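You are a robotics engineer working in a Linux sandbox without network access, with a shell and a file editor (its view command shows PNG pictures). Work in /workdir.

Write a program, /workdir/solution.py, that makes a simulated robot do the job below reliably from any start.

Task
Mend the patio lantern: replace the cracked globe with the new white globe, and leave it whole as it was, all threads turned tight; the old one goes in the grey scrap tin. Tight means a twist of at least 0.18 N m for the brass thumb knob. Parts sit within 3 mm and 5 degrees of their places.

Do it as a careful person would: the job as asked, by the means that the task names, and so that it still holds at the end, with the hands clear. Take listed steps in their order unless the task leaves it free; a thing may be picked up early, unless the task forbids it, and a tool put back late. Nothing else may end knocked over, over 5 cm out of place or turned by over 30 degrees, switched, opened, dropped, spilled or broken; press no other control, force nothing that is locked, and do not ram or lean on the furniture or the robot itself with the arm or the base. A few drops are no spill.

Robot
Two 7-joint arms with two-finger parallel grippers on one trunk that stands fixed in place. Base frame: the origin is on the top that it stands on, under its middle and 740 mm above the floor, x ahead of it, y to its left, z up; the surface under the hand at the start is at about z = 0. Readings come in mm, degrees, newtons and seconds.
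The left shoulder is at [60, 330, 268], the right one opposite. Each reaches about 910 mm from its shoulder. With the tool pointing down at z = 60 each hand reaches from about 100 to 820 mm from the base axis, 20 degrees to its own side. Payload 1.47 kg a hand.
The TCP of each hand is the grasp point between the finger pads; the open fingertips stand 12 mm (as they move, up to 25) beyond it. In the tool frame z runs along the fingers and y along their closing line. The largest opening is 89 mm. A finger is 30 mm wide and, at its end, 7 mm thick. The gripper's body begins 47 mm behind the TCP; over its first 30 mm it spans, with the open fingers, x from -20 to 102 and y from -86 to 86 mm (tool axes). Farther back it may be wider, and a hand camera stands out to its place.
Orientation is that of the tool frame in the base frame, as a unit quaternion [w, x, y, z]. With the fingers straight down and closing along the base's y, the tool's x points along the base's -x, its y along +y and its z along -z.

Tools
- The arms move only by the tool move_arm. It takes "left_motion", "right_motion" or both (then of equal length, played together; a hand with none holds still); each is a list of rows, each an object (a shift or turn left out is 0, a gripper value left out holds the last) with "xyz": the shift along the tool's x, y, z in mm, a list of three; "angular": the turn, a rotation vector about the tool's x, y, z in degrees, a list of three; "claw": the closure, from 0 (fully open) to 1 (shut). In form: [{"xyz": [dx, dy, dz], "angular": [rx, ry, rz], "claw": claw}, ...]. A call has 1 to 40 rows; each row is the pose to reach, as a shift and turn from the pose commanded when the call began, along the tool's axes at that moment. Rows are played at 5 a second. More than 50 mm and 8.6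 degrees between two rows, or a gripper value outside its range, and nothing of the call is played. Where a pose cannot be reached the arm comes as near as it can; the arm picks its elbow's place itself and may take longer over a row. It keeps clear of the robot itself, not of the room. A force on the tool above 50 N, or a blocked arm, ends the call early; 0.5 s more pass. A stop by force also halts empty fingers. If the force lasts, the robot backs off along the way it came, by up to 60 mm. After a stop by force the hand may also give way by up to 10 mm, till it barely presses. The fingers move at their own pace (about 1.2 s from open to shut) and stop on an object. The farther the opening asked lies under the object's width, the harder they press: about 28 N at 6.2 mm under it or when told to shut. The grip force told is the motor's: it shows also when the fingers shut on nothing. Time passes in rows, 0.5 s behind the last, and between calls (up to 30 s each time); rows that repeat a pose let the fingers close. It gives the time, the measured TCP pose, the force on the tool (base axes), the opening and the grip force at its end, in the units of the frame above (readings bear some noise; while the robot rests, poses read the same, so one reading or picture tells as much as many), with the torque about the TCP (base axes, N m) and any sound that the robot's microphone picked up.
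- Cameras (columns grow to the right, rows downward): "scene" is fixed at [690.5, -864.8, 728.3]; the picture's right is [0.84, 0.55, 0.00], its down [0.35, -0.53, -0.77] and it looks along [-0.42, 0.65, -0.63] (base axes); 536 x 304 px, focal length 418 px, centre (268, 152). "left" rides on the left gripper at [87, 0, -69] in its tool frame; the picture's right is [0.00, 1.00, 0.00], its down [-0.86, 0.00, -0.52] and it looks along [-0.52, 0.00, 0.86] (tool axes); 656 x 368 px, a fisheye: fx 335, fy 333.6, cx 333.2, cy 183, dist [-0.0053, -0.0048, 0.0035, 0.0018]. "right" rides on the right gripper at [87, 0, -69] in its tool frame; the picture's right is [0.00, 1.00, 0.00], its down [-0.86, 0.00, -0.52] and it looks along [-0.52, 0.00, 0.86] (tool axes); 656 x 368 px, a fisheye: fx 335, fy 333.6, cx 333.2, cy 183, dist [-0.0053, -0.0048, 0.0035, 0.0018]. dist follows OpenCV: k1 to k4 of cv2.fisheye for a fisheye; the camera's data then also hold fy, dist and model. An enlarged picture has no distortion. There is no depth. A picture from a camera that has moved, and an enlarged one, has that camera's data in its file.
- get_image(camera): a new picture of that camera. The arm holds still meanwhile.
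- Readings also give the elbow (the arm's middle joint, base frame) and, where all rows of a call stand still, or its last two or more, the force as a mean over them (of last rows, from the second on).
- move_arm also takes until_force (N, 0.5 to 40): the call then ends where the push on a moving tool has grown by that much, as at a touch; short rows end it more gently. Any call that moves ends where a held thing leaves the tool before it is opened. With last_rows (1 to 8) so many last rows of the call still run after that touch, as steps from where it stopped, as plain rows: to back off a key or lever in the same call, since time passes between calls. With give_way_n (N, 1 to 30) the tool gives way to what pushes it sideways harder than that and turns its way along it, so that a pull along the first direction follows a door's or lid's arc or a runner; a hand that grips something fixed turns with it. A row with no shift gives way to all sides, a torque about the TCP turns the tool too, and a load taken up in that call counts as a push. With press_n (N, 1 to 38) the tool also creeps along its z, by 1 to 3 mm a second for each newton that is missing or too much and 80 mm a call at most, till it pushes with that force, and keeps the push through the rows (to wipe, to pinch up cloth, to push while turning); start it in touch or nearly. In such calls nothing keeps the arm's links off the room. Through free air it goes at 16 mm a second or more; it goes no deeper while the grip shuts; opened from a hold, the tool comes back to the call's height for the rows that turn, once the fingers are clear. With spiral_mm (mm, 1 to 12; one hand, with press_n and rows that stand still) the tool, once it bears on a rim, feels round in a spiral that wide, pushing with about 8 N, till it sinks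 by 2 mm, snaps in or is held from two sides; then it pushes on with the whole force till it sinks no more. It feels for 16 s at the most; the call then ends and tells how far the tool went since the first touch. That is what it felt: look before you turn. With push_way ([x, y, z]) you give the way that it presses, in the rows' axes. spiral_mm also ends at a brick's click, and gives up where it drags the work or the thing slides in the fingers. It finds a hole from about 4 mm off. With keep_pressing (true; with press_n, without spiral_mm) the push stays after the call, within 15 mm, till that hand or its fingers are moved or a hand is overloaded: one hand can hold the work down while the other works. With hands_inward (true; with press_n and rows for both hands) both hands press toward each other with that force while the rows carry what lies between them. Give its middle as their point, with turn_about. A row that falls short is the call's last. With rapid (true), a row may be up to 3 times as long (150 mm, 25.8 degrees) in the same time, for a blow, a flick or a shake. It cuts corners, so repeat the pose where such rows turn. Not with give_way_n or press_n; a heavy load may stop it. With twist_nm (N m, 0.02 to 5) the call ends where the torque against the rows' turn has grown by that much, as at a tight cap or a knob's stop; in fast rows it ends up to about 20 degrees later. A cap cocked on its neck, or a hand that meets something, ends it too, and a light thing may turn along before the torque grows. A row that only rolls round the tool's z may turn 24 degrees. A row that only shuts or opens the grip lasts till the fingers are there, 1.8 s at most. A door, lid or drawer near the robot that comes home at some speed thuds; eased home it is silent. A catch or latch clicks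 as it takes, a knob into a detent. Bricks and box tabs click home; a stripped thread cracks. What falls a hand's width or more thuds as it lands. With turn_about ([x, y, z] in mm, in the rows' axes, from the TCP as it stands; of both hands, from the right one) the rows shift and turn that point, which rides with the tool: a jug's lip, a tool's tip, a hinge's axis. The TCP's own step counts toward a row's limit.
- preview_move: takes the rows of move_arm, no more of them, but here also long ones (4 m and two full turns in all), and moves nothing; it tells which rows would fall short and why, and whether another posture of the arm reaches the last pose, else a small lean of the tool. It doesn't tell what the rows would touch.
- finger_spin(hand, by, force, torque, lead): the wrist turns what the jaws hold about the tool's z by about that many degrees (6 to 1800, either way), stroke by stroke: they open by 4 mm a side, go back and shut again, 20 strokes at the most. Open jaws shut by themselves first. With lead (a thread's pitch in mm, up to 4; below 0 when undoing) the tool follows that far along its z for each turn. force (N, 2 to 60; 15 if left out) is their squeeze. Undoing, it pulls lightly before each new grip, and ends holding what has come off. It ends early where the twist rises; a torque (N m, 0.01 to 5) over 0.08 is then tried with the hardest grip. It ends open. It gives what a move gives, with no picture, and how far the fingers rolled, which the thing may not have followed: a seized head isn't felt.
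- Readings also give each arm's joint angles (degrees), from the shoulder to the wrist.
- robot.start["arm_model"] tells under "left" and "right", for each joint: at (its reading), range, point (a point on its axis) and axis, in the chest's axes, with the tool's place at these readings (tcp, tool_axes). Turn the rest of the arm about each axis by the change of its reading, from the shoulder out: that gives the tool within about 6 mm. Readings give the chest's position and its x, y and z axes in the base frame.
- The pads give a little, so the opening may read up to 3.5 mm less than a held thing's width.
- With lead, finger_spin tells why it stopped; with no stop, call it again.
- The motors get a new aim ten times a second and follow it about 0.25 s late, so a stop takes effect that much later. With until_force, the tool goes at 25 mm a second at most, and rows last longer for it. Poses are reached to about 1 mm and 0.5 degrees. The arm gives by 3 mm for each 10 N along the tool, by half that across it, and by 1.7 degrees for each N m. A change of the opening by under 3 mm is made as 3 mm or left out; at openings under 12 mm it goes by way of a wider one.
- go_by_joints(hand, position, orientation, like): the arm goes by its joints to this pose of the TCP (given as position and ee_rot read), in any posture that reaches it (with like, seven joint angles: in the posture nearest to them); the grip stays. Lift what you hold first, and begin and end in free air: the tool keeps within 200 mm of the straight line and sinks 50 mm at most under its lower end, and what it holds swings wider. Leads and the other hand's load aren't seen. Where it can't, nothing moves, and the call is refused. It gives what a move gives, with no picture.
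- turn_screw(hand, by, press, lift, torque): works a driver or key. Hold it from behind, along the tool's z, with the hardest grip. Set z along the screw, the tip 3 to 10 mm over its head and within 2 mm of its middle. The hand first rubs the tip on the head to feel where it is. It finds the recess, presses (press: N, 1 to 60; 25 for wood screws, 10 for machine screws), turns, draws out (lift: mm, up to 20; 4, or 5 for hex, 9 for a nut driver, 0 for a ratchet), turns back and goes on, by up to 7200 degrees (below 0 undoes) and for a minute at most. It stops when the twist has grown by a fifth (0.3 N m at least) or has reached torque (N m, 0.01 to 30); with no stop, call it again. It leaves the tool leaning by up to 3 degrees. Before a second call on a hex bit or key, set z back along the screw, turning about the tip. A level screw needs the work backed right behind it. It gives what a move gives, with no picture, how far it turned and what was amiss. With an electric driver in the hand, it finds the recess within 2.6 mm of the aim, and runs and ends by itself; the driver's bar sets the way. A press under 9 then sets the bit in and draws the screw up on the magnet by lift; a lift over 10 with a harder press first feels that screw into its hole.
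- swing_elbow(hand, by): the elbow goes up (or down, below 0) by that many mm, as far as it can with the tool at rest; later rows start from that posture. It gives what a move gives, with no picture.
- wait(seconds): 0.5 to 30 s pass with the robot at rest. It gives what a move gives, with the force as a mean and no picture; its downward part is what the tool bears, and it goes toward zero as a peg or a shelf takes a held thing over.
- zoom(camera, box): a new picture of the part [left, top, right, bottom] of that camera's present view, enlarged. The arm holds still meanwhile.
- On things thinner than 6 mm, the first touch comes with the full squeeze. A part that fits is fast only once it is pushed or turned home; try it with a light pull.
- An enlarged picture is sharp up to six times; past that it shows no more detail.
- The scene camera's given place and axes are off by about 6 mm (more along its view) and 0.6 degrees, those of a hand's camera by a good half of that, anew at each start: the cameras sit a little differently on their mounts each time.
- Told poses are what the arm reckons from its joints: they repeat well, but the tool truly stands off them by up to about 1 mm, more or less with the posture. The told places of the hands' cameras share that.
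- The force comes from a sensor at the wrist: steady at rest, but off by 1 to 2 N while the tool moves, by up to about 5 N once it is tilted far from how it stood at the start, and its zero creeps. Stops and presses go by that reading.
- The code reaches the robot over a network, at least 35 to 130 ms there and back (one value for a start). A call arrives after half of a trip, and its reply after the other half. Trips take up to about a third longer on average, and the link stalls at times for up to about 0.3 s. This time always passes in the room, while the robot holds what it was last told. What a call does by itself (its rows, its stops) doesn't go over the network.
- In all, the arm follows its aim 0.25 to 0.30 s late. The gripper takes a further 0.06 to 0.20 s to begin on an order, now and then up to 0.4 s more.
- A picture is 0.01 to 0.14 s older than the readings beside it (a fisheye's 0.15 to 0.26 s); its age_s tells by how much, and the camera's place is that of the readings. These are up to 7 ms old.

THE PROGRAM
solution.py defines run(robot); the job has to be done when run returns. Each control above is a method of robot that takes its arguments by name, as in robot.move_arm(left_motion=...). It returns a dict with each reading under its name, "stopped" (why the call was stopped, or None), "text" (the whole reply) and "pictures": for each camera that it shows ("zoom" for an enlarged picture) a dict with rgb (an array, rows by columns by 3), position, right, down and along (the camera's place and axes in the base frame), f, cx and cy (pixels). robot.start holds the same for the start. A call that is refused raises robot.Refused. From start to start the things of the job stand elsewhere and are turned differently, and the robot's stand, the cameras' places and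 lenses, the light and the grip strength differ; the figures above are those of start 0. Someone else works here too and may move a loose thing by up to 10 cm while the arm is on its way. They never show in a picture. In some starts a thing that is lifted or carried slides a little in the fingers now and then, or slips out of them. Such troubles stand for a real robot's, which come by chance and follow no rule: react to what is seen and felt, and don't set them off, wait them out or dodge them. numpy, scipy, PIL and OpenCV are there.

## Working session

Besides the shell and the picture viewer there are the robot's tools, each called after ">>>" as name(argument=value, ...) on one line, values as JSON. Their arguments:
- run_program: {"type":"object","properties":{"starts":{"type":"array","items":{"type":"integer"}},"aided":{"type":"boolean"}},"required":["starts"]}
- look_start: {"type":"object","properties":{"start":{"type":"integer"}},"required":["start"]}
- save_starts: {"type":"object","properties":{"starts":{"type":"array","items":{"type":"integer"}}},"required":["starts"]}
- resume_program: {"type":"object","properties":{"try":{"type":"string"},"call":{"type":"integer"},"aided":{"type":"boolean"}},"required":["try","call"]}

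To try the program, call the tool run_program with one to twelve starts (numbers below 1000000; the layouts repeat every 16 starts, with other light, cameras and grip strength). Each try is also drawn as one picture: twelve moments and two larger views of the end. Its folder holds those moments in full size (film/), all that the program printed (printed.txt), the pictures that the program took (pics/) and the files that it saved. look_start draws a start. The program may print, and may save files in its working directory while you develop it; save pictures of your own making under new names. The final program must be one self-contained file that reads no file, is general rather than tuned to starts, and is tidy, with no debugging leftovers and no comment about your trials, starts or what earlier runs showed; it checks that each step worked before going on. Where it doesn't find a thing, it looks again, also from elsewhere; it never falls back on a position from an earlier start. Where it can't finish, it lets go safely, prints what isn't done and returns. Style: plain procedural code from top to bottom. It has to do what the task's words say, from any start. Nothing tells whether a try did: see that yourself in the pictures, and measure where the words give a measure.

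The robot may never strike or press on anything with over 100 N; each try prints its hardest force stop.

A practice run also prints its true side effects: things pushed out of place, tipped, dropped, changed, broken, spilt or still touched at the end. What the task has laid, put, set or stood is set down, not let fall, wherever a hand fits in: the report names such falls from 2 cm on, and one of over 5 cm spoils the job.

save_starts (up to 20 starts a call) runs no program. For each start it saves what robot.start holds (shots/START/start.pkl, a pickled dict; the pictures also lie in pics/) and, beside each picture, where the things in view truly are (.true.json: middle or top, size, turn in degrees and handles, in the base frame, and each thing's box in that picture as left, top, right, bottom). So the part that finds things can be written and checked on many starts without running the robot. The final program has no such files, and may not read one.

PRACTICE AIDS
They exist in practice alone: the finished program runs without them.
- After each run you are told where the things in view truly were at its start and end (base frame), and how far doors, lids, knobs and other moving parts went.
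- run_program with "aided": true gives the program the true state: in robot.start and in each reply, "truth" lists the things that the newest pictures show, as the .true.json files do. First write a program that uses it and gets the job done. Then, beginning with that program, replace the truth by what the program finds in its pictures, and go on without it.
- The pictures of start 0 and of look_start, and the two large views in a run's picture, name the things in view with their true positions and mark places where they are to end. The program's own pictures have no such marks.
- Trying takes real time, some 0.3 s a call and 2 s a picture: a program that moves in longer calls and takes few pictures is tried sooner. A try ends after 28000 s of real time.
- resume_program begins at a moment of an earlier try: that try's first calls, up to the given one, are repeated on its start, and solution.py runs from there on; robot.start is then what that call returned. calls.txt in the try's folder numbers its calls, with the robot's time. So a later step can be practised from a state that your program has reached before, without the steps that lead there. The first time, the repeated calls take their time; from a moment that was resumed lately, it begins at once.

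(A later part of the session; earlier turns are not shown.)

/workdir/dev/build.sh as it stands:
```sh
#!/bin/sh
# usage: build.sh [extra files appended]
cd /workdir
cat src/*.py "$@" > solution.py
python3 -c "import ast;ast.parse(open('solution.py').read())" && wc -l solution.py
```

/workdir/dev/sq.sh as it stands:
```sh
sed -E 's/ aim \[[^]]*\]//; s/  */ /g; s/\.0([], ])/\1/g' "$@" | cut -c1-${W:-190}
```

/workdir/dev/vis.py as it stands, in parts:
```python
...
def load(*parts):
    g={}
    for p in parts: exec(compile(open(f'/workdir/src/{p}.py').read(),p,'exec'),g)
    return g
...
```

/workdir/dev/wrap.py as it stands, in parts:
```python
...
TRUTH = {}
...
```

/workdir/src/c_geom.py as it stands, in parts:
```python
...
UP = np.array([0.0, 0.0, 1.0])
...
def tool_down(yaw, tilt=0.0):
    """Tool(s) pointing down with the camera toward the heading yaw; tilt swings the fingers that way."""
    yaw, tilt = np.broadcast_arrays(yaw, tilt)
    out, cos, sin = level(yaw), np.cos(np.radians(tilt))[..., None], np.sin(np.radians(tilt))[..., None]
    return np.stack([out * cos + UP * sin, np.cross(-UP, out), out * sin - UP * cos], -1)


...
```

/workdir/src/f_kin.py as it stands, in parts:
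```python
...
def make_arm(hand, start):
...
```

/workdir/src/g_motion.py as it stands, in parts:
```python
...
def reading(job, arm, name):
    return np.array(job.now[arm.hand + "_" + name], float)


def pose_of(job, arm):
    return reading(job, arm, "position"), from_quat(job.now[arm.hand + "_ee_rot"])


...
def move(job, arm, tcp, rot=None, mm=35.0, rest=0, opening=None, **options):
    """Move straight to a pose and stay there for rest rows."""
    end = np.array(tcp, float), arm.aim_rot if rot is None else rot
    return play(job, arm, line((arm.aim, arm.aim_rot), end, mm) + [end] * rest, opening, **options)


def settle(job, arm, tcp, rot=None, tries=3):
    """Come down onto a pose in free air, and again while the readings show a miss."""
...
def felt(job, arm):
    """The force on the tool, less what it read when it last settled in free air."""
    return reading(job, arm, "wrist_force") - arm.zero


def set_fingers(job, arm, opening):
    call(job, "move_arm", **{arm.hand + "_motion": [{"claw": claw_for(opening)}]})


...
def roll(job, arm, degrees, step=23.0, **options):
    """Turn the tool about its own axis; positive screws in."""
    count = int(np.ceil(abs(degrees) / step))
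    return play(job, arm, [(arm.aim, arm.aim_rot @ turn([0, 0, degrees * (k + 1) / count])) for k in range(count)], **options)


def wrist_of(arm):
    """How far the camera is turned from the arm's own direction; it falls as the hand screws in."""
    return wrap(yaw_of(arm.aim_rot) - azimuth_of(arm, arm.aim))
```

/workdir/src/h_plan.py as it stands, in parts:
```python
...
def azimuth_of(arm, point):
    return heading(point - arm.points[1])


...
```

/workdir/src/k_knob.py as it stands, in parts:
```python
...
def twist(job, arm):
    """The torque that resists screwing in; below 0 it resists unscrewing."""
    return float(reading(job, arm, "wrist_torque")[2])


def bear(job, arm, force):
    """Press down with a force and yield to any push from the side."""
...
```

View /workdir/runs/019_start0/film.png

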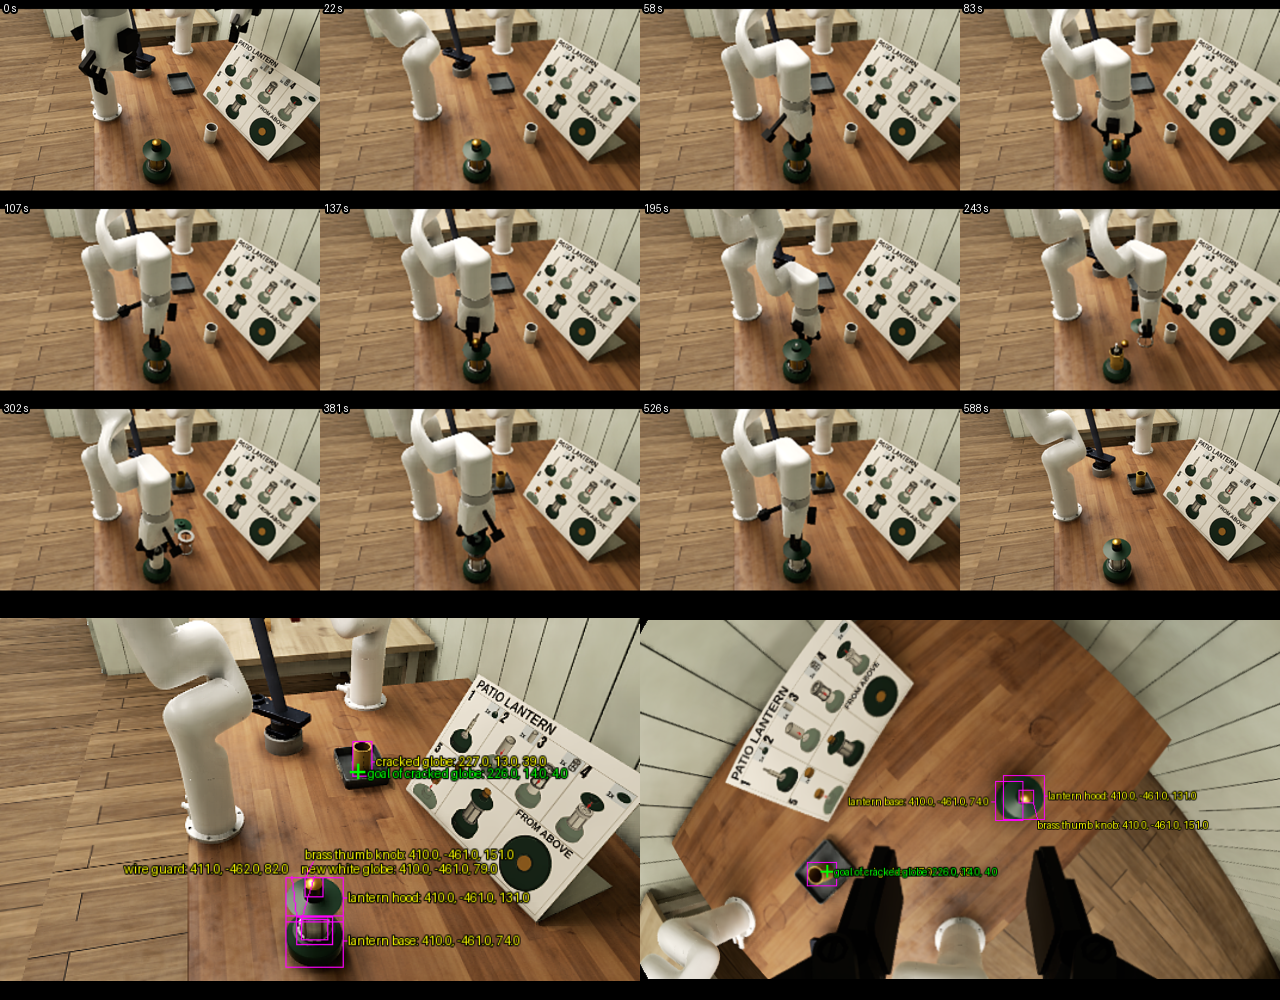

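```bash
cd /workdir; cat > dev/tq.py <<'E'
import pickle,sys
d=sys.argv[1]; a,b=int(sys.argv[2]),int(sys.argv[3])
C=pickle.load(open(d+'/calls.pkl','rb'))
for k in range(a,b+1):
    c=C[k-1]; r=c['r']; t=r.get('truth'); t={x['name']:x for x in (t['things'] if isinstance(t,dict) else t)} if t else {}
    h='right' if 'right_motion' in c['args'] else 'left'
    if c['call']!='move_arm': continue
    print(k,r[h+'_position'],r[h+'_wrist_force'],r[h+'_wrist_torque'],r[h+'_opening'],r[h+'_joint angles'][6],[t.get(n,{}).get('yaw') for n in('brass thumb knob','lantern hood','wire guard','lantern base')])
if len(sys.argv)>4: print(t['brass thumb knob'])
E
python3 dev/tq.py runs/019_start0 361 376 1; python3 dev/tq.py runs/019_start0 35 37; for s in 3 7; do W=150 dev/sq.sh runs/019_start$s/log.txt | grep -v 'measure\|grasp\|bear [69]\|settle\|DONE' | cut -d' ' -f1,3- ; done
```

```text
361 [409.7, -462.2, 168.8] [1.4, 0.7, 0.4] [0.04, -0.06, 0.03] 26.5 -123.4 [-95.0, -128.0, -147.0, -175.0]
362 [409.7, -462.1, 168.6] [-4.0, 1.4, 9.7] [0.06, 0.05, 0.02] 26.5 -123.5 [-95.0, -128.0, -147.0, -175.0]
363 [410.0, -462.2, 168.7] [-7.0, 2.4, 16.2] [0.09, 0.12, 0.0] 26.5 -123.5 [-95.0, -128.0, -147.0, -175.0]
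364 [409.7, -462.3, 167.8] [-7.4, 2.3, 21.2] [0.06, 0.1, -0.07] 26.5 -123.4 [-95.0, -128.0, -147.0, -175.0]
365 [410.0, -462.3, 166.9] [-5.6, 2.0, 22.2] [0.04, 0.09, -0.05] 26.5 -123.3 [-95.0, -128.0, -147.0, -175.0]
366 [410.1, -462.4, 166.4] [-6.6, 1.4, 26.7] [-0.02, 0.19, -0.06] 26.5 -123.2 [-95.0, -128.0, -147.0, -175.0]
367 [409.9, -462.5, 166.2] [-3.6, 0.7, 25.8] [0.0, 0.2, -0.06] 26.5 -123.2 [-95.0, -128.0, -147.0, -175.0]
368 [410.3, -463.4, 166.3] [-2.1, -2.1, 24.9] [0.01, 0.1, 0.41] 26.5 -118.5 [-96.0, -128.0, -147.0, -175.0]
369 [410.2, -463.6, 166.2] [-4.5, -3.4, 26.0] [0.01, 0.09, 0.45] 26.9 -112.9 [-98.0, -128.0, -147.0, -175.0]
370 [410.1, -464.3, 166.2] [-4.4, -3.8, 25.7] [-0.03, 0.16, 0.47] 26.9 -107.3 [-99.0, -128.0, -147.0, -175.0]
371 [409.8, -464.4, 166.2] [-6.0, -4.0, 25.8] [0.01, 0.2, 0.31] 26.9 -101.4 [-104.0, -131.0, -148.0, -176.0]
372 [409.5, -464.2, 166.1] [-5.5, -3.4, 26.0] [-0.09, 0.39, 0.36] 26.9 -95.9 [-110.0, -133.0, -148.0, -176.0]
373 [409.3, -464.2, 166.1] [-6.1, -4.2, 25.8] [-0.03, 0.35, 0.38] 26.9 -90.3 [-116.0, -134.0, -148.0, -176.0]
374 [409.0, -464.1, 166.0] [-5.5, -3.4, 25.8] [0.0, 0.35, 0.41] 26.9 -84.7 [-122.0, -135.0, -148.0, -176.0]
375 [408.7, -463.8, 166.1] [-5.8, -3.4, 25.7] [0.05, 0.29, 0.31] 26.5 -79.2 [-126.0, -136.0, -148.0, -176.0]
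376 [408.7, -463.8, 166.1] [-2.3, -1.9, 19.2] [0.09, 0.08, 0.14] 26.5 -78.9 [-126.0, -136.0, -148.0, -176.0]
{'name': 'brass thumb knob', 'centre': [410.0, -461.0, 151.0], 'size': [27.0, 27.0, 19.0], 'yaw': -126.0, 'tilt': 0, 'foot_top_z': [141.0, 160.0]}
35 [410.0, -463.6, 168.3] [-5.9, 2.6, 23.3] [0.04, 0.09, 0.05] 26.9 132.4 [-177.0, -177.0, -177.0, -177.0]
36 [410.5, -463.4, 166.5] [-4.7, 1.1, 23.8] [0.0, 0.08, 0.04] 26.9 132.5 [-177.0, -177.0, -177.0, -177.0]
37 [410.5, -463.5, 166.4] [-4.9, 2.6, 26.8] [0.07, 0.13, 0.02] 26.9 132.4 [-177.0, -177.0, -177.0, -177.0]
#25 calibrate left [2.9 0.1 -2.1] [0.1 0.4 -0.2] base err[0.6 -0.2 0] tilt 0.0/0
#36 bear 30 p[174.3 -137.1 166.5] F[-2.3 7.4 28.1] T0.09 w-135 op26.4
#37 screw -48/-48 p[175 -135.3 166.4] F[0 10.5 28.7] T-0.08 w-87 op26.4 knob[172 -136 151] y-85 base[172 -136] y-130.0
#56 screw -270/-270 p[171.8 -136.5 170.7] F[-0.1 0 5.6] T-0.04 w135 op26.8 knob[172 -136 152] y-177 base[172 -136] y-130.0
#75 screw -270/-270 p[172.5 -136 171.4] F[-0.3 0.5 5.1] T-0.01 w135 op26.8 knob[172 -136 153] y90 base[172 -136] y-130.0
#92 screw -270/-270 p[171.7 -137.6 172.7] F[-2 1.1 6.6] T-0.02 w135 op26.8 knob[172 -137 154] y-1 base[172 -137] y-130.0
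#111 screw -270/-270 p[171.7 -137.1 173.7] F[-1.2 1.8 6.7] T-0.03 w135 op26.4 knob[172 -137 155] y-93 base[172 -137] y-130.0
#131 screw -270/-270 p[171.8 -137.4 174.8] F[-1.8 1.2 6.7] T-0.02 w135 op26.4 knob[172 -137 156] y177 base[172 -137] y-130.0
#139 is_attached True p[171.8 -137.3 174.8] F[-1.2 0.6 0] T0.04 w135 op26.4
#150 screw -270/-270 p[172.5 -137.1 175.1] F[0.4 0.4 5.6] T0.01 w135 op26.4 knob[173 -137 157] y87 base[172 -137] y-130.0
#155 is_attached False p[172 -136.8 178.4] F[0.4 0 -0.7] T0.01 w135 op26.4
 158 220.6 ['left hand out of reach, approached as far as the arm can: row 1']
#162 lower knob -1.1/0 p[273.7 -205 28.5] F[0.2 -0.3 0.8] T0.00 w15 op26.4
#175 lower hood 0.5/0 p[248 -13.2 35.1] F[-0.1 -0.2 0.8] T0.00 w-0 op32.0
#189 lower guard 0.9/0 p[200.2 -252.7 82] F[-0.1 -0.1 0.8] T0.00 w-15 op57.6
#200 find_tin True s0.86 [369.6 251 0]
#205 lower old globe 3.8/4 p[369.7 250.7 80.4] F[0.3 -0.1 0.3] T0.01 w0 op44.0
#222 lower new globe 44.8/44 p[171 -135.6 120.5] F[0.1 0 0.6] T0.00 w-0 op44.0
#225 is_seated new globe True s0.91
 227 335.3 ['left hand out of reach, approached as far as the arm can: row 1']
#241 lower guard 44.3/44 p[171.1 -137.1 125.7] F[-0.1 -0.2 0.9] T-0.01 w0 op57.6
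#244 is_seated guard True s0.90
#257 lower hood 120.9/121 p[171.9 -137.1 155.5] F[0 0.4 0.9] T0.00 w-0 op32.0
#260 is_seated hood True s0.90
#272 lower knob 146.8/147.6 p[172.8 -136.6 175] F[-0.1 -0.4 0.5] T0.01 w135 op26.4
#279 screw 270/270 p[173.2 -136.5 173.9] F[0.3 -0.9 6] T0.03 w-135 op26.4 knob[173 -137 156] y175 base[173 -137] y-130.0
#285 is_attached True p[173.1 -136.6 174] F[1.1 0.9 -1.6] T-0.01 w-135 op26.4
#299 screw 270/270 p[174.9 -137.7 174.2] F[4 0.4 6.9] T0.02 w-135 op26.4 knob[173 -137 155] y-94 base[174 -137] y-131.0
#318 screw 270/270 p[174.9 -137.3 173.2] F[2.8 -0.5 5.5] T0.03 w-135 op26.4 knob[174 -137 154] y-5 base[174 -137] y-131.0
#338 screw 270/270 p[174.4 -137 172.2] F[1 0 5.7] T0.03 w-135 op26.4 knob[174 -137 153] y85 base[174 -137] y-131.0
#355 screw 270/270 p[174.5 -137.4 171.7] F[1.4 -1.3 5.7] T0.03 w-135 op26.4 knob[174 -137 152] y175 base[174 -137] y-131.0
#371 screw 236/270 p[173.9 -136.5 170.6] F[-0.8 -0.5 0.2] T0.07 w-101 op26.4 knob[173 -137 151] y-61 base[173 -137] y-128.0
#385 bear 30 p[172.9 -137.7 166.7] F[-2.1 5.2 25.6] T-0.04 w135 op26.4
#386 screw 6/6 p[172.6 -138 166.5] F[-2.4 4.4 25.6] T0.21 w129 op26.4 knob[174 -137 151] y-64 base[174 -137] y-128.0
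#387 screw 6/6 p[172.4 -138 166.5] F[-2.5 4.4 25.9] T0.24 w123 op26.4 knob[174 -137 151] y-69 base[174 -137] y-128.0
#388 screw 6/6 p[172 -138.1 166.1] F[-3.9 4.2 25.9] T0.32 w117 op26.4 knob[174 -137 151] y-74 base[174 -137] y-128.0
#389 screw 6/6 p[171.6 -138.3 166.1] F[-3.5 4 25.5] T0.39 w111 op26.4 knob[174 -137 151] y-78 base[174 -137] y-128.0
#390 screw 6/6 p[170.9 -138.6 166.3] F[-5.7 2.8 25.3] T0.35 w105 op26.8 knob[174 -137 151] y-80 base[174 -137] y-128.0
#391 screw 6/6 p[169.5 -138.7 166.4] F[-6.7 2.7 25.7] T0.26 w99 op26.4 knob[174 -137 151] y-80 base[174 -137] y-128.0
#392 screw 6/6 p[169.2 -138.2 166.3] F[-8.9 5.4 26.8] T0.37 w93 op26.4 knob[174 -137 151] y-83 base[174 -137] y-129.0
#393 screw 6/6 p[170.8 -137.1 166.1] F[-5.5 8.3 28.9] T0.35 w87 op26.4 knob[176 -136 151] y-89 base[176 -136] y-131.0
 403 593.5 ['left hand out of reach, approached as far as the arm can: row 1']
 17 30.6 ['left hand out of reach, approached as far as the arm can: row 1']
#27 calibrate left [0.7 -2.6 3.2] [-0.2 0.2 0.3] base err[0.4 0.3 0] tilt 0.0/0
#39 bear 30 p[437.9 253.8 166.4] F[-4.1 1.5 28.2] T-0.06 w-135 op26.4
#40 screw -48/-48 p[437.2 254.2 166.5] F[-5.6 2.9 29] T-0.08 w-87 op26.4 knob[437 253 151] y92 base[437 253] y44.0
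#58 screw -270/-270 p[437.8 251.6 171.2] F[-2.2 -2.8 7.6] T-0.03 w135 op26.9 knob[437 252 152] y2 base[437 252] y45.0
#79 screw -270/-270 p[437 253.1 171.6] F[0.2 1.1 5.1] T-0.04 w135 op26.4 knob[437 252 153] y-87 base[437 253] y45.0
#96 screw -270/-270 p[438.2 252 173] F[-0.9 -1.8 6.7] T-0.03 w135 op26.4 knob[437 252 154] y-177 base[437 252] y45.0
#112 screw -270/-270 p[438.1 251.9 173.7] F[-1 -2.5 6.8] T-0.03 w135 op26.4 knob[438 252 155] y94 base[438 252] y45.0
#132 screw -270/-270 p[438.1 251.8 174.8] F[-1.3 -0.7 6.2] T-0.03 w135 op26.4 knob[438 252 156] y4 base[438 252] y46.0
#140 is_attached True p[438 251.7 174.8] F[-1.3 -0.1 -1.4] T-0.01 w135 op26.4
#153 screw -270/-270 p[438.1 252.4 174.8] F[-0.5 -1.9 4.4] T-0.01 w135 op26.4 knob[438 253 156] y-86 base[438 252] y46.0
#159 is_attached False p[437.7 251.9 178.2] F[0 0 -0.7] T0.00 w135 op26.4
#165 lower knob -0.1/0 p[511.2 155.5 27.9] F[-0.1 0.1 0.8] T0.00 w-15 op26.4
#178 lower hood 0.3/0 p[417.4 107.1 35.1] F[-0.2 0.3 1.1] T0.00 w15 op32.0
#191 lower guard 0.2/0 p[296.5 251.5 82.4] F[0 -0.3 0.9] T0.00 w-30 op58.0
#202 find_tin True s0.76 [801.3 -20 0]
#207 lower old globe 5.5/4 p[794.8 -15.1 78.4] F[0.4 0.2 0.8] T0.00 w-0 op44.4
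#224 lower new globe 44.2/44 p[439.6 252.1 120.7] F[0 0 0.7] T-0.01 w0 op44.0
#227 is_seated new globe True s0.85
#241 lower guard 43.9/44 p[440.1 251.8 125.7] F[0.3 0 0.9] T-0.01 w0 op58.0
#244 is_seated guard True s0.82
#258 lower hood 120.9/121 p[439.6 252.5 160] F[0 0.2 0.9] T0.00 w-0 op30.4
#261 is_seated hood True s0.91
#273 lower knob 145.0/147.6 p[436.5 253.7 176.3] F[1.5 -1.4 0.6] T-0.01 w135 op26.4
#277 screw 270/270 p[436 252.9 174.5] F[-2.6 -1.3 6.3] T0.00 w-135 op26.4 knob[437 253 156] y6 base[437 253] y43.0
#281 is_attached True p[435.6 252.8 174.4] F[-1.6 0.6 -0.8] T-0.02 w-135 op26.4
#298 screw 270/270 p[438.5 252.7 174.9] F[3 2.3 7.1] T0.00 w-135 op26.4 knob[436 251 156] y97 base[438 252] y37.0
#317 screw 270/270 p[439.8 254 172.4] F[-0.6 0.9 6.1] T0.01 w-135 op26.4 knob[440 254 154] y-173 base[440 254] y38.0
#337 screw 270/270 p[439.2 253.7 172.2] F[-0.3 -0.9 5.9] T0.01 w-135 op26.4 knob[440 254 153] y-83 base[440 254] y38.0
#355 screw 270/270 p[438.7 253.5 170.7] F[0.3 -1.7 5.5] T0.01 w-135 op26.4 knob[440 254 152] y8 base[440 254] y38.0
#374 screw 244/270 p[437.7 254.2 170.3] F[-2.5 0.7 0.7] T-0.06 w-109 op26.4 knob[438 255 151] y124 base[438 255] y37.0
#391 bear 30 p[438.4 255.7 166.4] F[-7.7 1.1 28.6] T-0.04 w135 op26.9
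#392 screw 6/6 p[439 255 166.5] F[-5.7 -1.4 27.2] T0.30 w129 op26.9 knob[439 255 151] y124 base[439 255] y37.0
#393 screw 6/6 p[439.2 254 166.3] F[-4.1 -2.9 26.3] T0.31 w123 op26.4 knob[439 255 151] y123 base[439 255] y37.0
#394 screw 6/6 p[439.5 253.3 166.2] F[-4.3 -5.4 26.2] T0.39 w117 op26.9 knob[439 255 151] y123 base[439 255] y37.0
#395 screw 6/6 p[439.4 252.2 166.4] F[-2.8 -7.2 24.6] T0.44 w111 op26.4 knob[439 255 151] y123 base[439 255] y37.0
#396 screw 6/6 p[438.4 252.8 166.3] F[-6.9 -7.4 27.3] T0.47 w105 op26.4 knob[438 257 151] y119 base[438 257] y35.0
#397 screw 6/6 p[437.9 253.1 166.3] F[-8.6 -5 28.2] T0.26 w99 op26.4 knob[438 257 151] y113 base[438 257] y34.0
#398 screw 6/6 p[437.4 253.4 166.2] F[-8.2 -4.8 27.9] T0.36 w93 op26.4 knob[438 257 151] y107 base[438 257] y34.0
#399 screw 6/6 p[437.6 255.3 166.3] F[-9.8 -1.4 29] T0.39 w87 op26.4 knob[439 259 151] y102 base[438 259] y31.0
 409 611 ['left hand out of reach, approached as far as the arm can: row 1']
```

```bash
cd /workdir; cat > dev/x_tight.py <<'E'

def mkjob(robot, d):
    s = pickle.load(open(d + '/start.pkl', 'rb'))
    job = SimpleNamespace(robot=robot, now={**s, **robot.start}, arms=[make_arm(h, s) for h in ("left", "right")])
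    for a in job.arms: a.aim, a.aim_rot = pose_of(job, a)
    return job
def st(job, arm, tag=''):
    T = TRUTH; print(tag, f1(reading(job, arm, 'position')), f1(felt(job, arm)), 'T%.2f' % twist(job, arm), reading(job, arm, 'opening'), reading(job, arm, 'grasp_force'), [int(T[n]['yaw']) for n in ('brass thumb knob', 'lantern hood', 'lantern base')])
def run(robot):
    job = SimpleNamespace(robot=robot, now=dict(robot.start))
    arm = SimpleNamespace(hand='right', points=np.array([[60, -330, 268.]] * 2), zero=np.zeros(3)); arm.aim, arm.aim_rot = pose_of(job, arm)
    c = np.array([409.3, -462.0, 171.5])
    def regrip(w, z=171.5):
        set_fingers(job, arm, 50); move(job, arm, c + 8 * UP); roll(job, arm, wrist_of(arm) - w)
        settle(job, arm, np.append(c[:2], z), tool_down(azimuth_of(arm, c) + w)); set_fingers(job, arm, 0); st(job, arm, 'grip')
    regrip(120); bear(job, arm, 11); st(job, arm, 'bear')
    for k in range(16):
        roll(job, arm, 4, 2); st(job, arm, str(4 * k + 4))
    bear(job, arm, 0); regrip(50); bear(job, arm, 11); st(job, arm, 'bear')
    for k in range(18):
        roll(job, arm, -4, 2); st(job, arm, str(-4 * k - 4))
E
cat > dev/f1.py <<'E'
def f1(v): return '['+' '.join('%.1f'%x for x in np.atleast_1d(v))+']'
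E
dev/build.sh dev/f1.py dev/x_tight.py dev/wrap.py
```

```text
1488 solution.py
```

>>> resume_program(try="runs/019_start0", call=355, aided=true)

```text
start 0: the program ran to its end; ended at 611 s after 58 calls; force stops 0; side effects: lantern knob is still touched; picture: runs/020_start0/film.png
truly, at the start (base frame, mm): lantern base middle [411.0, -463.0, 74.0], turned -177.0 degrees; new white globe middle [497.0, -229.0, 35.0], turned -18.0 degrees; wire guard middle [411.0, -463.0, 82.0], turned -177.0 degrees; lantern hood middle [411.0, -463.0, 131.0], turned -177.0 degrees; brass thumb knob middle [411.0, -463.0, 151.0], turned -177.0 degrees; cracked globe middle [411.0, -463.0, 79.0], turned -177.0 degrees; lantern scrap top [226.0, 14.0, 4.0], turned -45.0 degrees; lantern leaflet middle [583.0, -19.0, 133.0], turned -31.0 degrees; grey scrap tin middle [226.0, 14.0, 15.0], turned -45.0 degrees
truly, at the end (base frame, mm): lantern base middle [408.0, -465.0, 74.0], turned 177.0 degrees; new white globe middle [408.0, -465.0, 79.0], turned -58.0 degrees; wire guard middle [409.0, -466.0, 82.0], turned -155.0 degrees; lantern hood middle [409.0, -465.0, 131.0], turned -137.0 degrees; brass thumb knob middle [409.0, -465.0, 152.0], turned -57.0 degrees; cracked globe middle [227.0, 13.0, 39.0], turned -100.0 degrees; lantern scrap top [226.0, 14.0, 4.0], turned -45.0 degrees
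```

```bash
cd /workdir; d=$(ls -d runs/02* | tail -1); echo $d; dev/sq.sh $d/log.txt
```

```text
runs/020_start0
grip [409.6 -461.9 171.2] [1.6 0.3 -0.1] T0.03 26.9 27.7 [-95, -128, -175]
bear [409.6 -461.9 171.1] [0.2 -1 9] T0.04 26.9 27.8 [-95, -128, -175]
4 [409.5 -461.9 171.1] [0.5 -1.1 8.7] T0.19 26.9 27.9 [-99, -128, -175]
8 [409.5 -461.7 170.8] [0.6 -0.7 8.3] T0.25 26.9 28 [-100, -128, -175]
12 [409.5 -461.7 170.3] [-0.2 -1 9.5] T0.17 26.9 27.6 [-101, -128, -175]
16 [409.6 -461.6 170] [0.8 0.8 6.7] T0.27 26.9 27.5 [-101, -129, -175]
20 [409.7 -461.7 169.6] [2.6 1.3 6] T0.18 26.9 28.7 [-102, -129, -175]
24 [409.8 -461.6 169.2] [1.9 -0.8 5.9] T0.18 26.9 27.8 [-102, -129, -175]
28 [409.5 -462 169] [3.2 -1.5 3.8] T0.10 26.9 27.8 [-103, -130, -176]
32 [409.1 -462.1 168.9] [3 -2 3.4] T0.11 26.9 27.8 [-104, -131, -177]
36 [408.9 -462.1 169] [0.2 -0.2 5] T0.14 26.5 28 [-105, -132, -178]
40 [409.2 -462 168.7] [0.2 -0.1 5.5] T0.15 26.9 27.9 [-105, -132, -178]
44 [409.2 -461.9 168.5] [1 0.5 4.8] T0.09 26.9 27.7 [-106, -133, -179]
48 [409.1 -462 168.4] [1.7 0 4.6] T0.23 26.9 27.7 [-106, -133, -179]
52 [408.1 -462.4 168.5] [0.6 -1 3.4] T0.24 26.5 28 [-109, -136, 179]
56 [408.1 -462 168.4] [0.2 -1 3.5] T0.26 26.5 28.2 [-111, -138, 177]
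60 [408.1 -461.6 168] [-0.5 0.1 4] T0.30 26.5 27.7 [-113, -139, 175]
64 [408.1 -461.7 167.8] [0.6 -1.6 3.6] T0.21 26.5 27.7 [-114, -141, 174]
grip [409.1 -461.3 171.9] [-1 1.6 -0.1] T0.01 26.9 27.9 [-115, -141, 174]
bear [409.1 -461.3 171.9] [-1.7 0.2 9.9] T0.08 26.9 27.2 [-115, -141, 174]
-4 [409.2 -461.1 171.4] [-1.5 0.5 9.2] T-0.07 26.9 27.9 [-115, -141, 174]
-8 [409 -460.8 171.1] [-0.7 0.6 7] T-0.13 26.5 27.6 [-115, -141, 174]
-12 [408.9 -461 170.9] [-2.4 2.2 8.8] T-0.16 26.5 27.7 [-114, -141, 174]
-16 [408.5 -460.9 170.8] [-2.3 2.1 8.7] T-0.23 26.5 27.7 [-110, -140, 174]
-20 [408.2 -461.3 170.7] [-1.2 -0.2 7.6] T-0.13 26.5 28.4 [-106, -139, 175]
-24 [408.1 -461.2 170.6] [-2.4 2.2 8.4] T-0.08 26.5 27.7 [-102, -139, 175]
-28 [407.8 -461.4 170.6] [-2.5 1.7 8.6] T-0.07 26.9 27.9 [-99, -139, 175]
-32 [407.7 -461.6 170.4] [-3 -1.2 6.9] T-0.03 26.9 27.5 [-97, -138, 176]
-36 [407.6 -461.5 170.6] [-3.5 0.7 7.3] T-0.03 26.9 27.1 [-93, -138, 176]
-40 [407.5 -461.4 170.6] [-3.4 0.8 7.6] T-0.04 26.9 27.8 [-89, -138, 176]
-44 [407.3 -461.4 170.6] [-3.8 0.1 7.6] T-0.03 26.9 28.3 [-85, -138, 176]
-48 [407.3 -461.3 170.7] [-3.7 0.5 7.5] T-0.04 26.9 27.9 [-81, -138, 176]
-52 [407.1 -461.4 170.7] [-5.1 1.5 10.1] T-0.04 26.9 28.2 [-77, -138, 176]
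-56 [407.1 -461.4 170.8] [-5.2 0.7 10.3] T-0.03 26.9 28.1 [-73, -137, 176]
-60 [407.2 -461.5 170.8] [-5.4 0.5 9.9] T-0.03 26.9 27.6 [-69, -137, 176]
-64 [407.3 -461.6 170.9] [-5.4 0.4 10] T-0.01 26.9 27.8 [-65, -137, 176]
-68 [407.4 -461.8 171] [-6.2 -0.1 10.9] T-0.05 26.9 27 [-61, -137, 177]
-72 [407.8 -461.9 171.1] [-5.1 -0.7 10.8] T-0.04 26.9 28.2 [-57, -137, 177]
```

```bash
cd /workdir; W=140 dev/sq.sh runs/019_start7/log.txt | grep 'measure\|grasp' | cut -d' ' -f1,3- | sed 's/measure True //; s/ T-*0\.[0-9]*//' | awk 'NR<16 || NR>34'
```

```text
#18 s0.87 [-1 6.5] base err[-0 3.7 0] knob err[-0.4 4.8 0.1]
#30 s0.92 [-0.5 1] base err[0.4 0.3 0] knob err[0.3 0.6 0.1]
#33 grasp knob p[437.4 253.6 169.1] F[0.7 -1.4 0] w-135 op26.4
#50 s0.92 [1 1] base err[1 0.8 0] knob err[0.5 0.6 0.3]
#54 grasp knob p[437.9 253.9 170.3] F[-0.9 1.1 0.1] w-135 op26.9
#68 s0.93 [-0.5 -0.5] base err[1.1 -0.3 0] knob err[0.6 -0.5 0.2]
#72 grasp knob p[437.1 252.5 170.6] F[-1.5 1.7 0.3] w-135 op26.9
#87 s0.92 [1 1] base err[1.7 -0 0] knob err[1.5 0.1 0.1]
#90 grasp knob p[438 253.2 172.4] F[-0.9 1.4 0.4] w-135 op26.4
#104 s0.91 [-0.5 1] base err[1.9 1.3 0] knob err[1.5 1.1 0.1]
#106 grasp knob p[438.4 253 173] F[0.1 -0.3 0.1] w-135 op26.4
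#122 s0.91 [-0.5 -0.5] base err[1.1 1.3 0] knob err[0.6 1 0]
#125 grasp knob p[438.4 253 174] F[-1.2 1.5 0.1] w-135 op26.4
#144 s0.93 [-0.5 -0.5] base err[0.5 1.2 0] knob err[0.3 0.8 -0]
#146 grasp knob p[438.4 253 174.2] F[-0.9 1 0.3] w-135 op26.4
#236 measure_grip share 0.80 grip[-0.6 -0.3 81.7] guard err[0.5 0.2 -0.7] tilt 0.1/0
#236 s0.77 [-1 -1] base err[0.2 0.4 0] new globe err[0.6 -0.1 0]
#238 measure_grip share 0.82 grip[-0.7 -0.6 81.8] guard err[0.5 0.2 -0.4] tilt 0.3/0
#238 s0.81 [1.5 0] base err[0.7 0.7 0] new globe err[1.4 0.5 0]
#244 s0.82 [0.5 -1] base err[0.3 0.6 0] guard err[0 0.2 -0.5]
#246 s0.95 [0.5 -1] hood err[0.4 0.6 -0.5]
#250 grasp hood p[417.8 107.4 35] F[0 -0.1 0.4] w-0 op30.4
#253 measure_grip share 0.91 grip[-0.3 -0.3 39.1] hood err[0.1 0.2 -0.2] tilt 0.5/1
#253 s0.87 [0.5 0.5] base err[0.7 0.9 0] guard err[0.3 0.1 -0.5]
#261 s0.91 [0.5 0.5] base err[0.7 1 0] hood err[0.3 0.9 0.5]
#263 s0.95 [0.5 0.5] knob err[0.6 -0.1 -0.5]
#266 grasp knob p[512.6 154.6 29.2] F[0.1 0.2 0] w-15 op26.4
#269 measure_grip share 0.93 grip[-4 0.7 31.2] knob err[1.9 -1.3 -2] tilt 1.4/0
#269 s0.89 [0.5 -1] base err[0.8 0.6 0] hood err[0.6 0.6 0.5]
#287 s0.92 [-3.5 2.5] base err[-0.3 0.3 0] hood err[0.5 0.7 0.5]
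#291 grasp knob p[438.1 252.3 175.4] F[-2.1 -1.4 1] w135 op26.4
#308 s0.92 [4 -0.5] base err[1.7 -0.1 0] knob err[1.3 0.4 0.2]
#310 grasp knob p[440 253.7 173.8] F[-1.7 -1.3 0.2] w135 op26.4
#327 s0.94 [-0.5 -0.5] base err[0.3 -0.1 0] knob err[-0.1 0.3 0.3]
#330 grasp knob p[439.7 254.3 173.5] F[-1.7 -1.2 0.4] w135 op26.4
#346 s0.93 [-0.5 1] base err[0.2 0.5 0] knob err[-0.3 1.5 0.3]
#348 grasp knob p[439.2 254.9 172] F[-2 -1.4 0.3] w135 op26.4
#365 s0.91 [-0.5 -0.5] base err[-0.5 0.3 0] knob err[-0.6 1.5 0.4]
#367 grasp knob p[438.8 255.5 171.7] F[-1.6 -0.9 0] w135 op26.4
 374 565.1 ['stopped in row 27 (left hand): the torque grew by the amount asked; the commanded pose is now the measured one']
#381 s0.94 [-0.5 1] base err[1.1 1.1 0] knob err[0.9 1.3 0.1]
#385 grasp knob p[438.3 256.2 168.4] F[-1.8 -1.3 0.1] w135 op26.9
```

```bash
cd /workdir; python3 - <<'E'
import pickle,numpy as np
for s,h in ((0,'right'),(3,'left'),(7,'left')):
    C=pickle.load(open(f'runs/019_start{s}/calls.pkl','rb')); last=None; T={}
    for k,c in enumerate(C):
        r=c['r']
        if last and 't' in r: T[c['call']]=T.get(c['call'],0)+r['t']-last['t']
        if c['call']=='swing_elbow': print(s,k+1,np.round(np.subtract(r[h+'_position'],last[h+'_position']),1),last[h+'_elbow'],r[h+'_elbow'],round(r['t']-last['t'],1),r['stopped'],'out of' in r['text'])
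        if h+'_position' in r: last=r
    print({a:round(b) for a,b in T.items()},sum(c['call'] in('zoom','get_image') for c in C),max(c['r'].get(h+'_grasp_force',0) for c in C))
E
```

```text
0 256 [-0.1  0.1 -0.4] [8.1, -389.0, 555.0] [15.2, -366.2, 560.1] 1.1 None True
{'go_by_joints': 3, 'move_arm': 578, 'swing_elbow': 1} 48 28.8
3 158 [ 0.5  0.4 -0.4] [181.0, 168.1, 487.1] [157.0, 159.0, 491.8] 1.1 None True
3 227 [0.2 0.2 0.1] [155.1, 149.1, 484.9] [120.9, 142.0, 490.8] 1.1 None True
3 403 [-0.1  0.  -0.3] [-45.9, 404.1, 536.0] [-45.9, 404.1, 536.0] 0.9 None True
{'go_by_joints': 4, 'move_arm': 581, 'swing_elbow': 3} 44 28.7
7 17 [0.2 0.1 0.2] [58.0, 407.0, 556.0] [54.1, 393.0, 558.8] 1.1 None True
7 409 [ 0.3 -0.1 -0.2] [-52.8, 383.0, 538.0] [-52.0, 383.0, 537.9] 1.0 None True
{'go_by_joints': 3, 'move_arm': 600, 'swing_elbow': 2} 44 28.6
```

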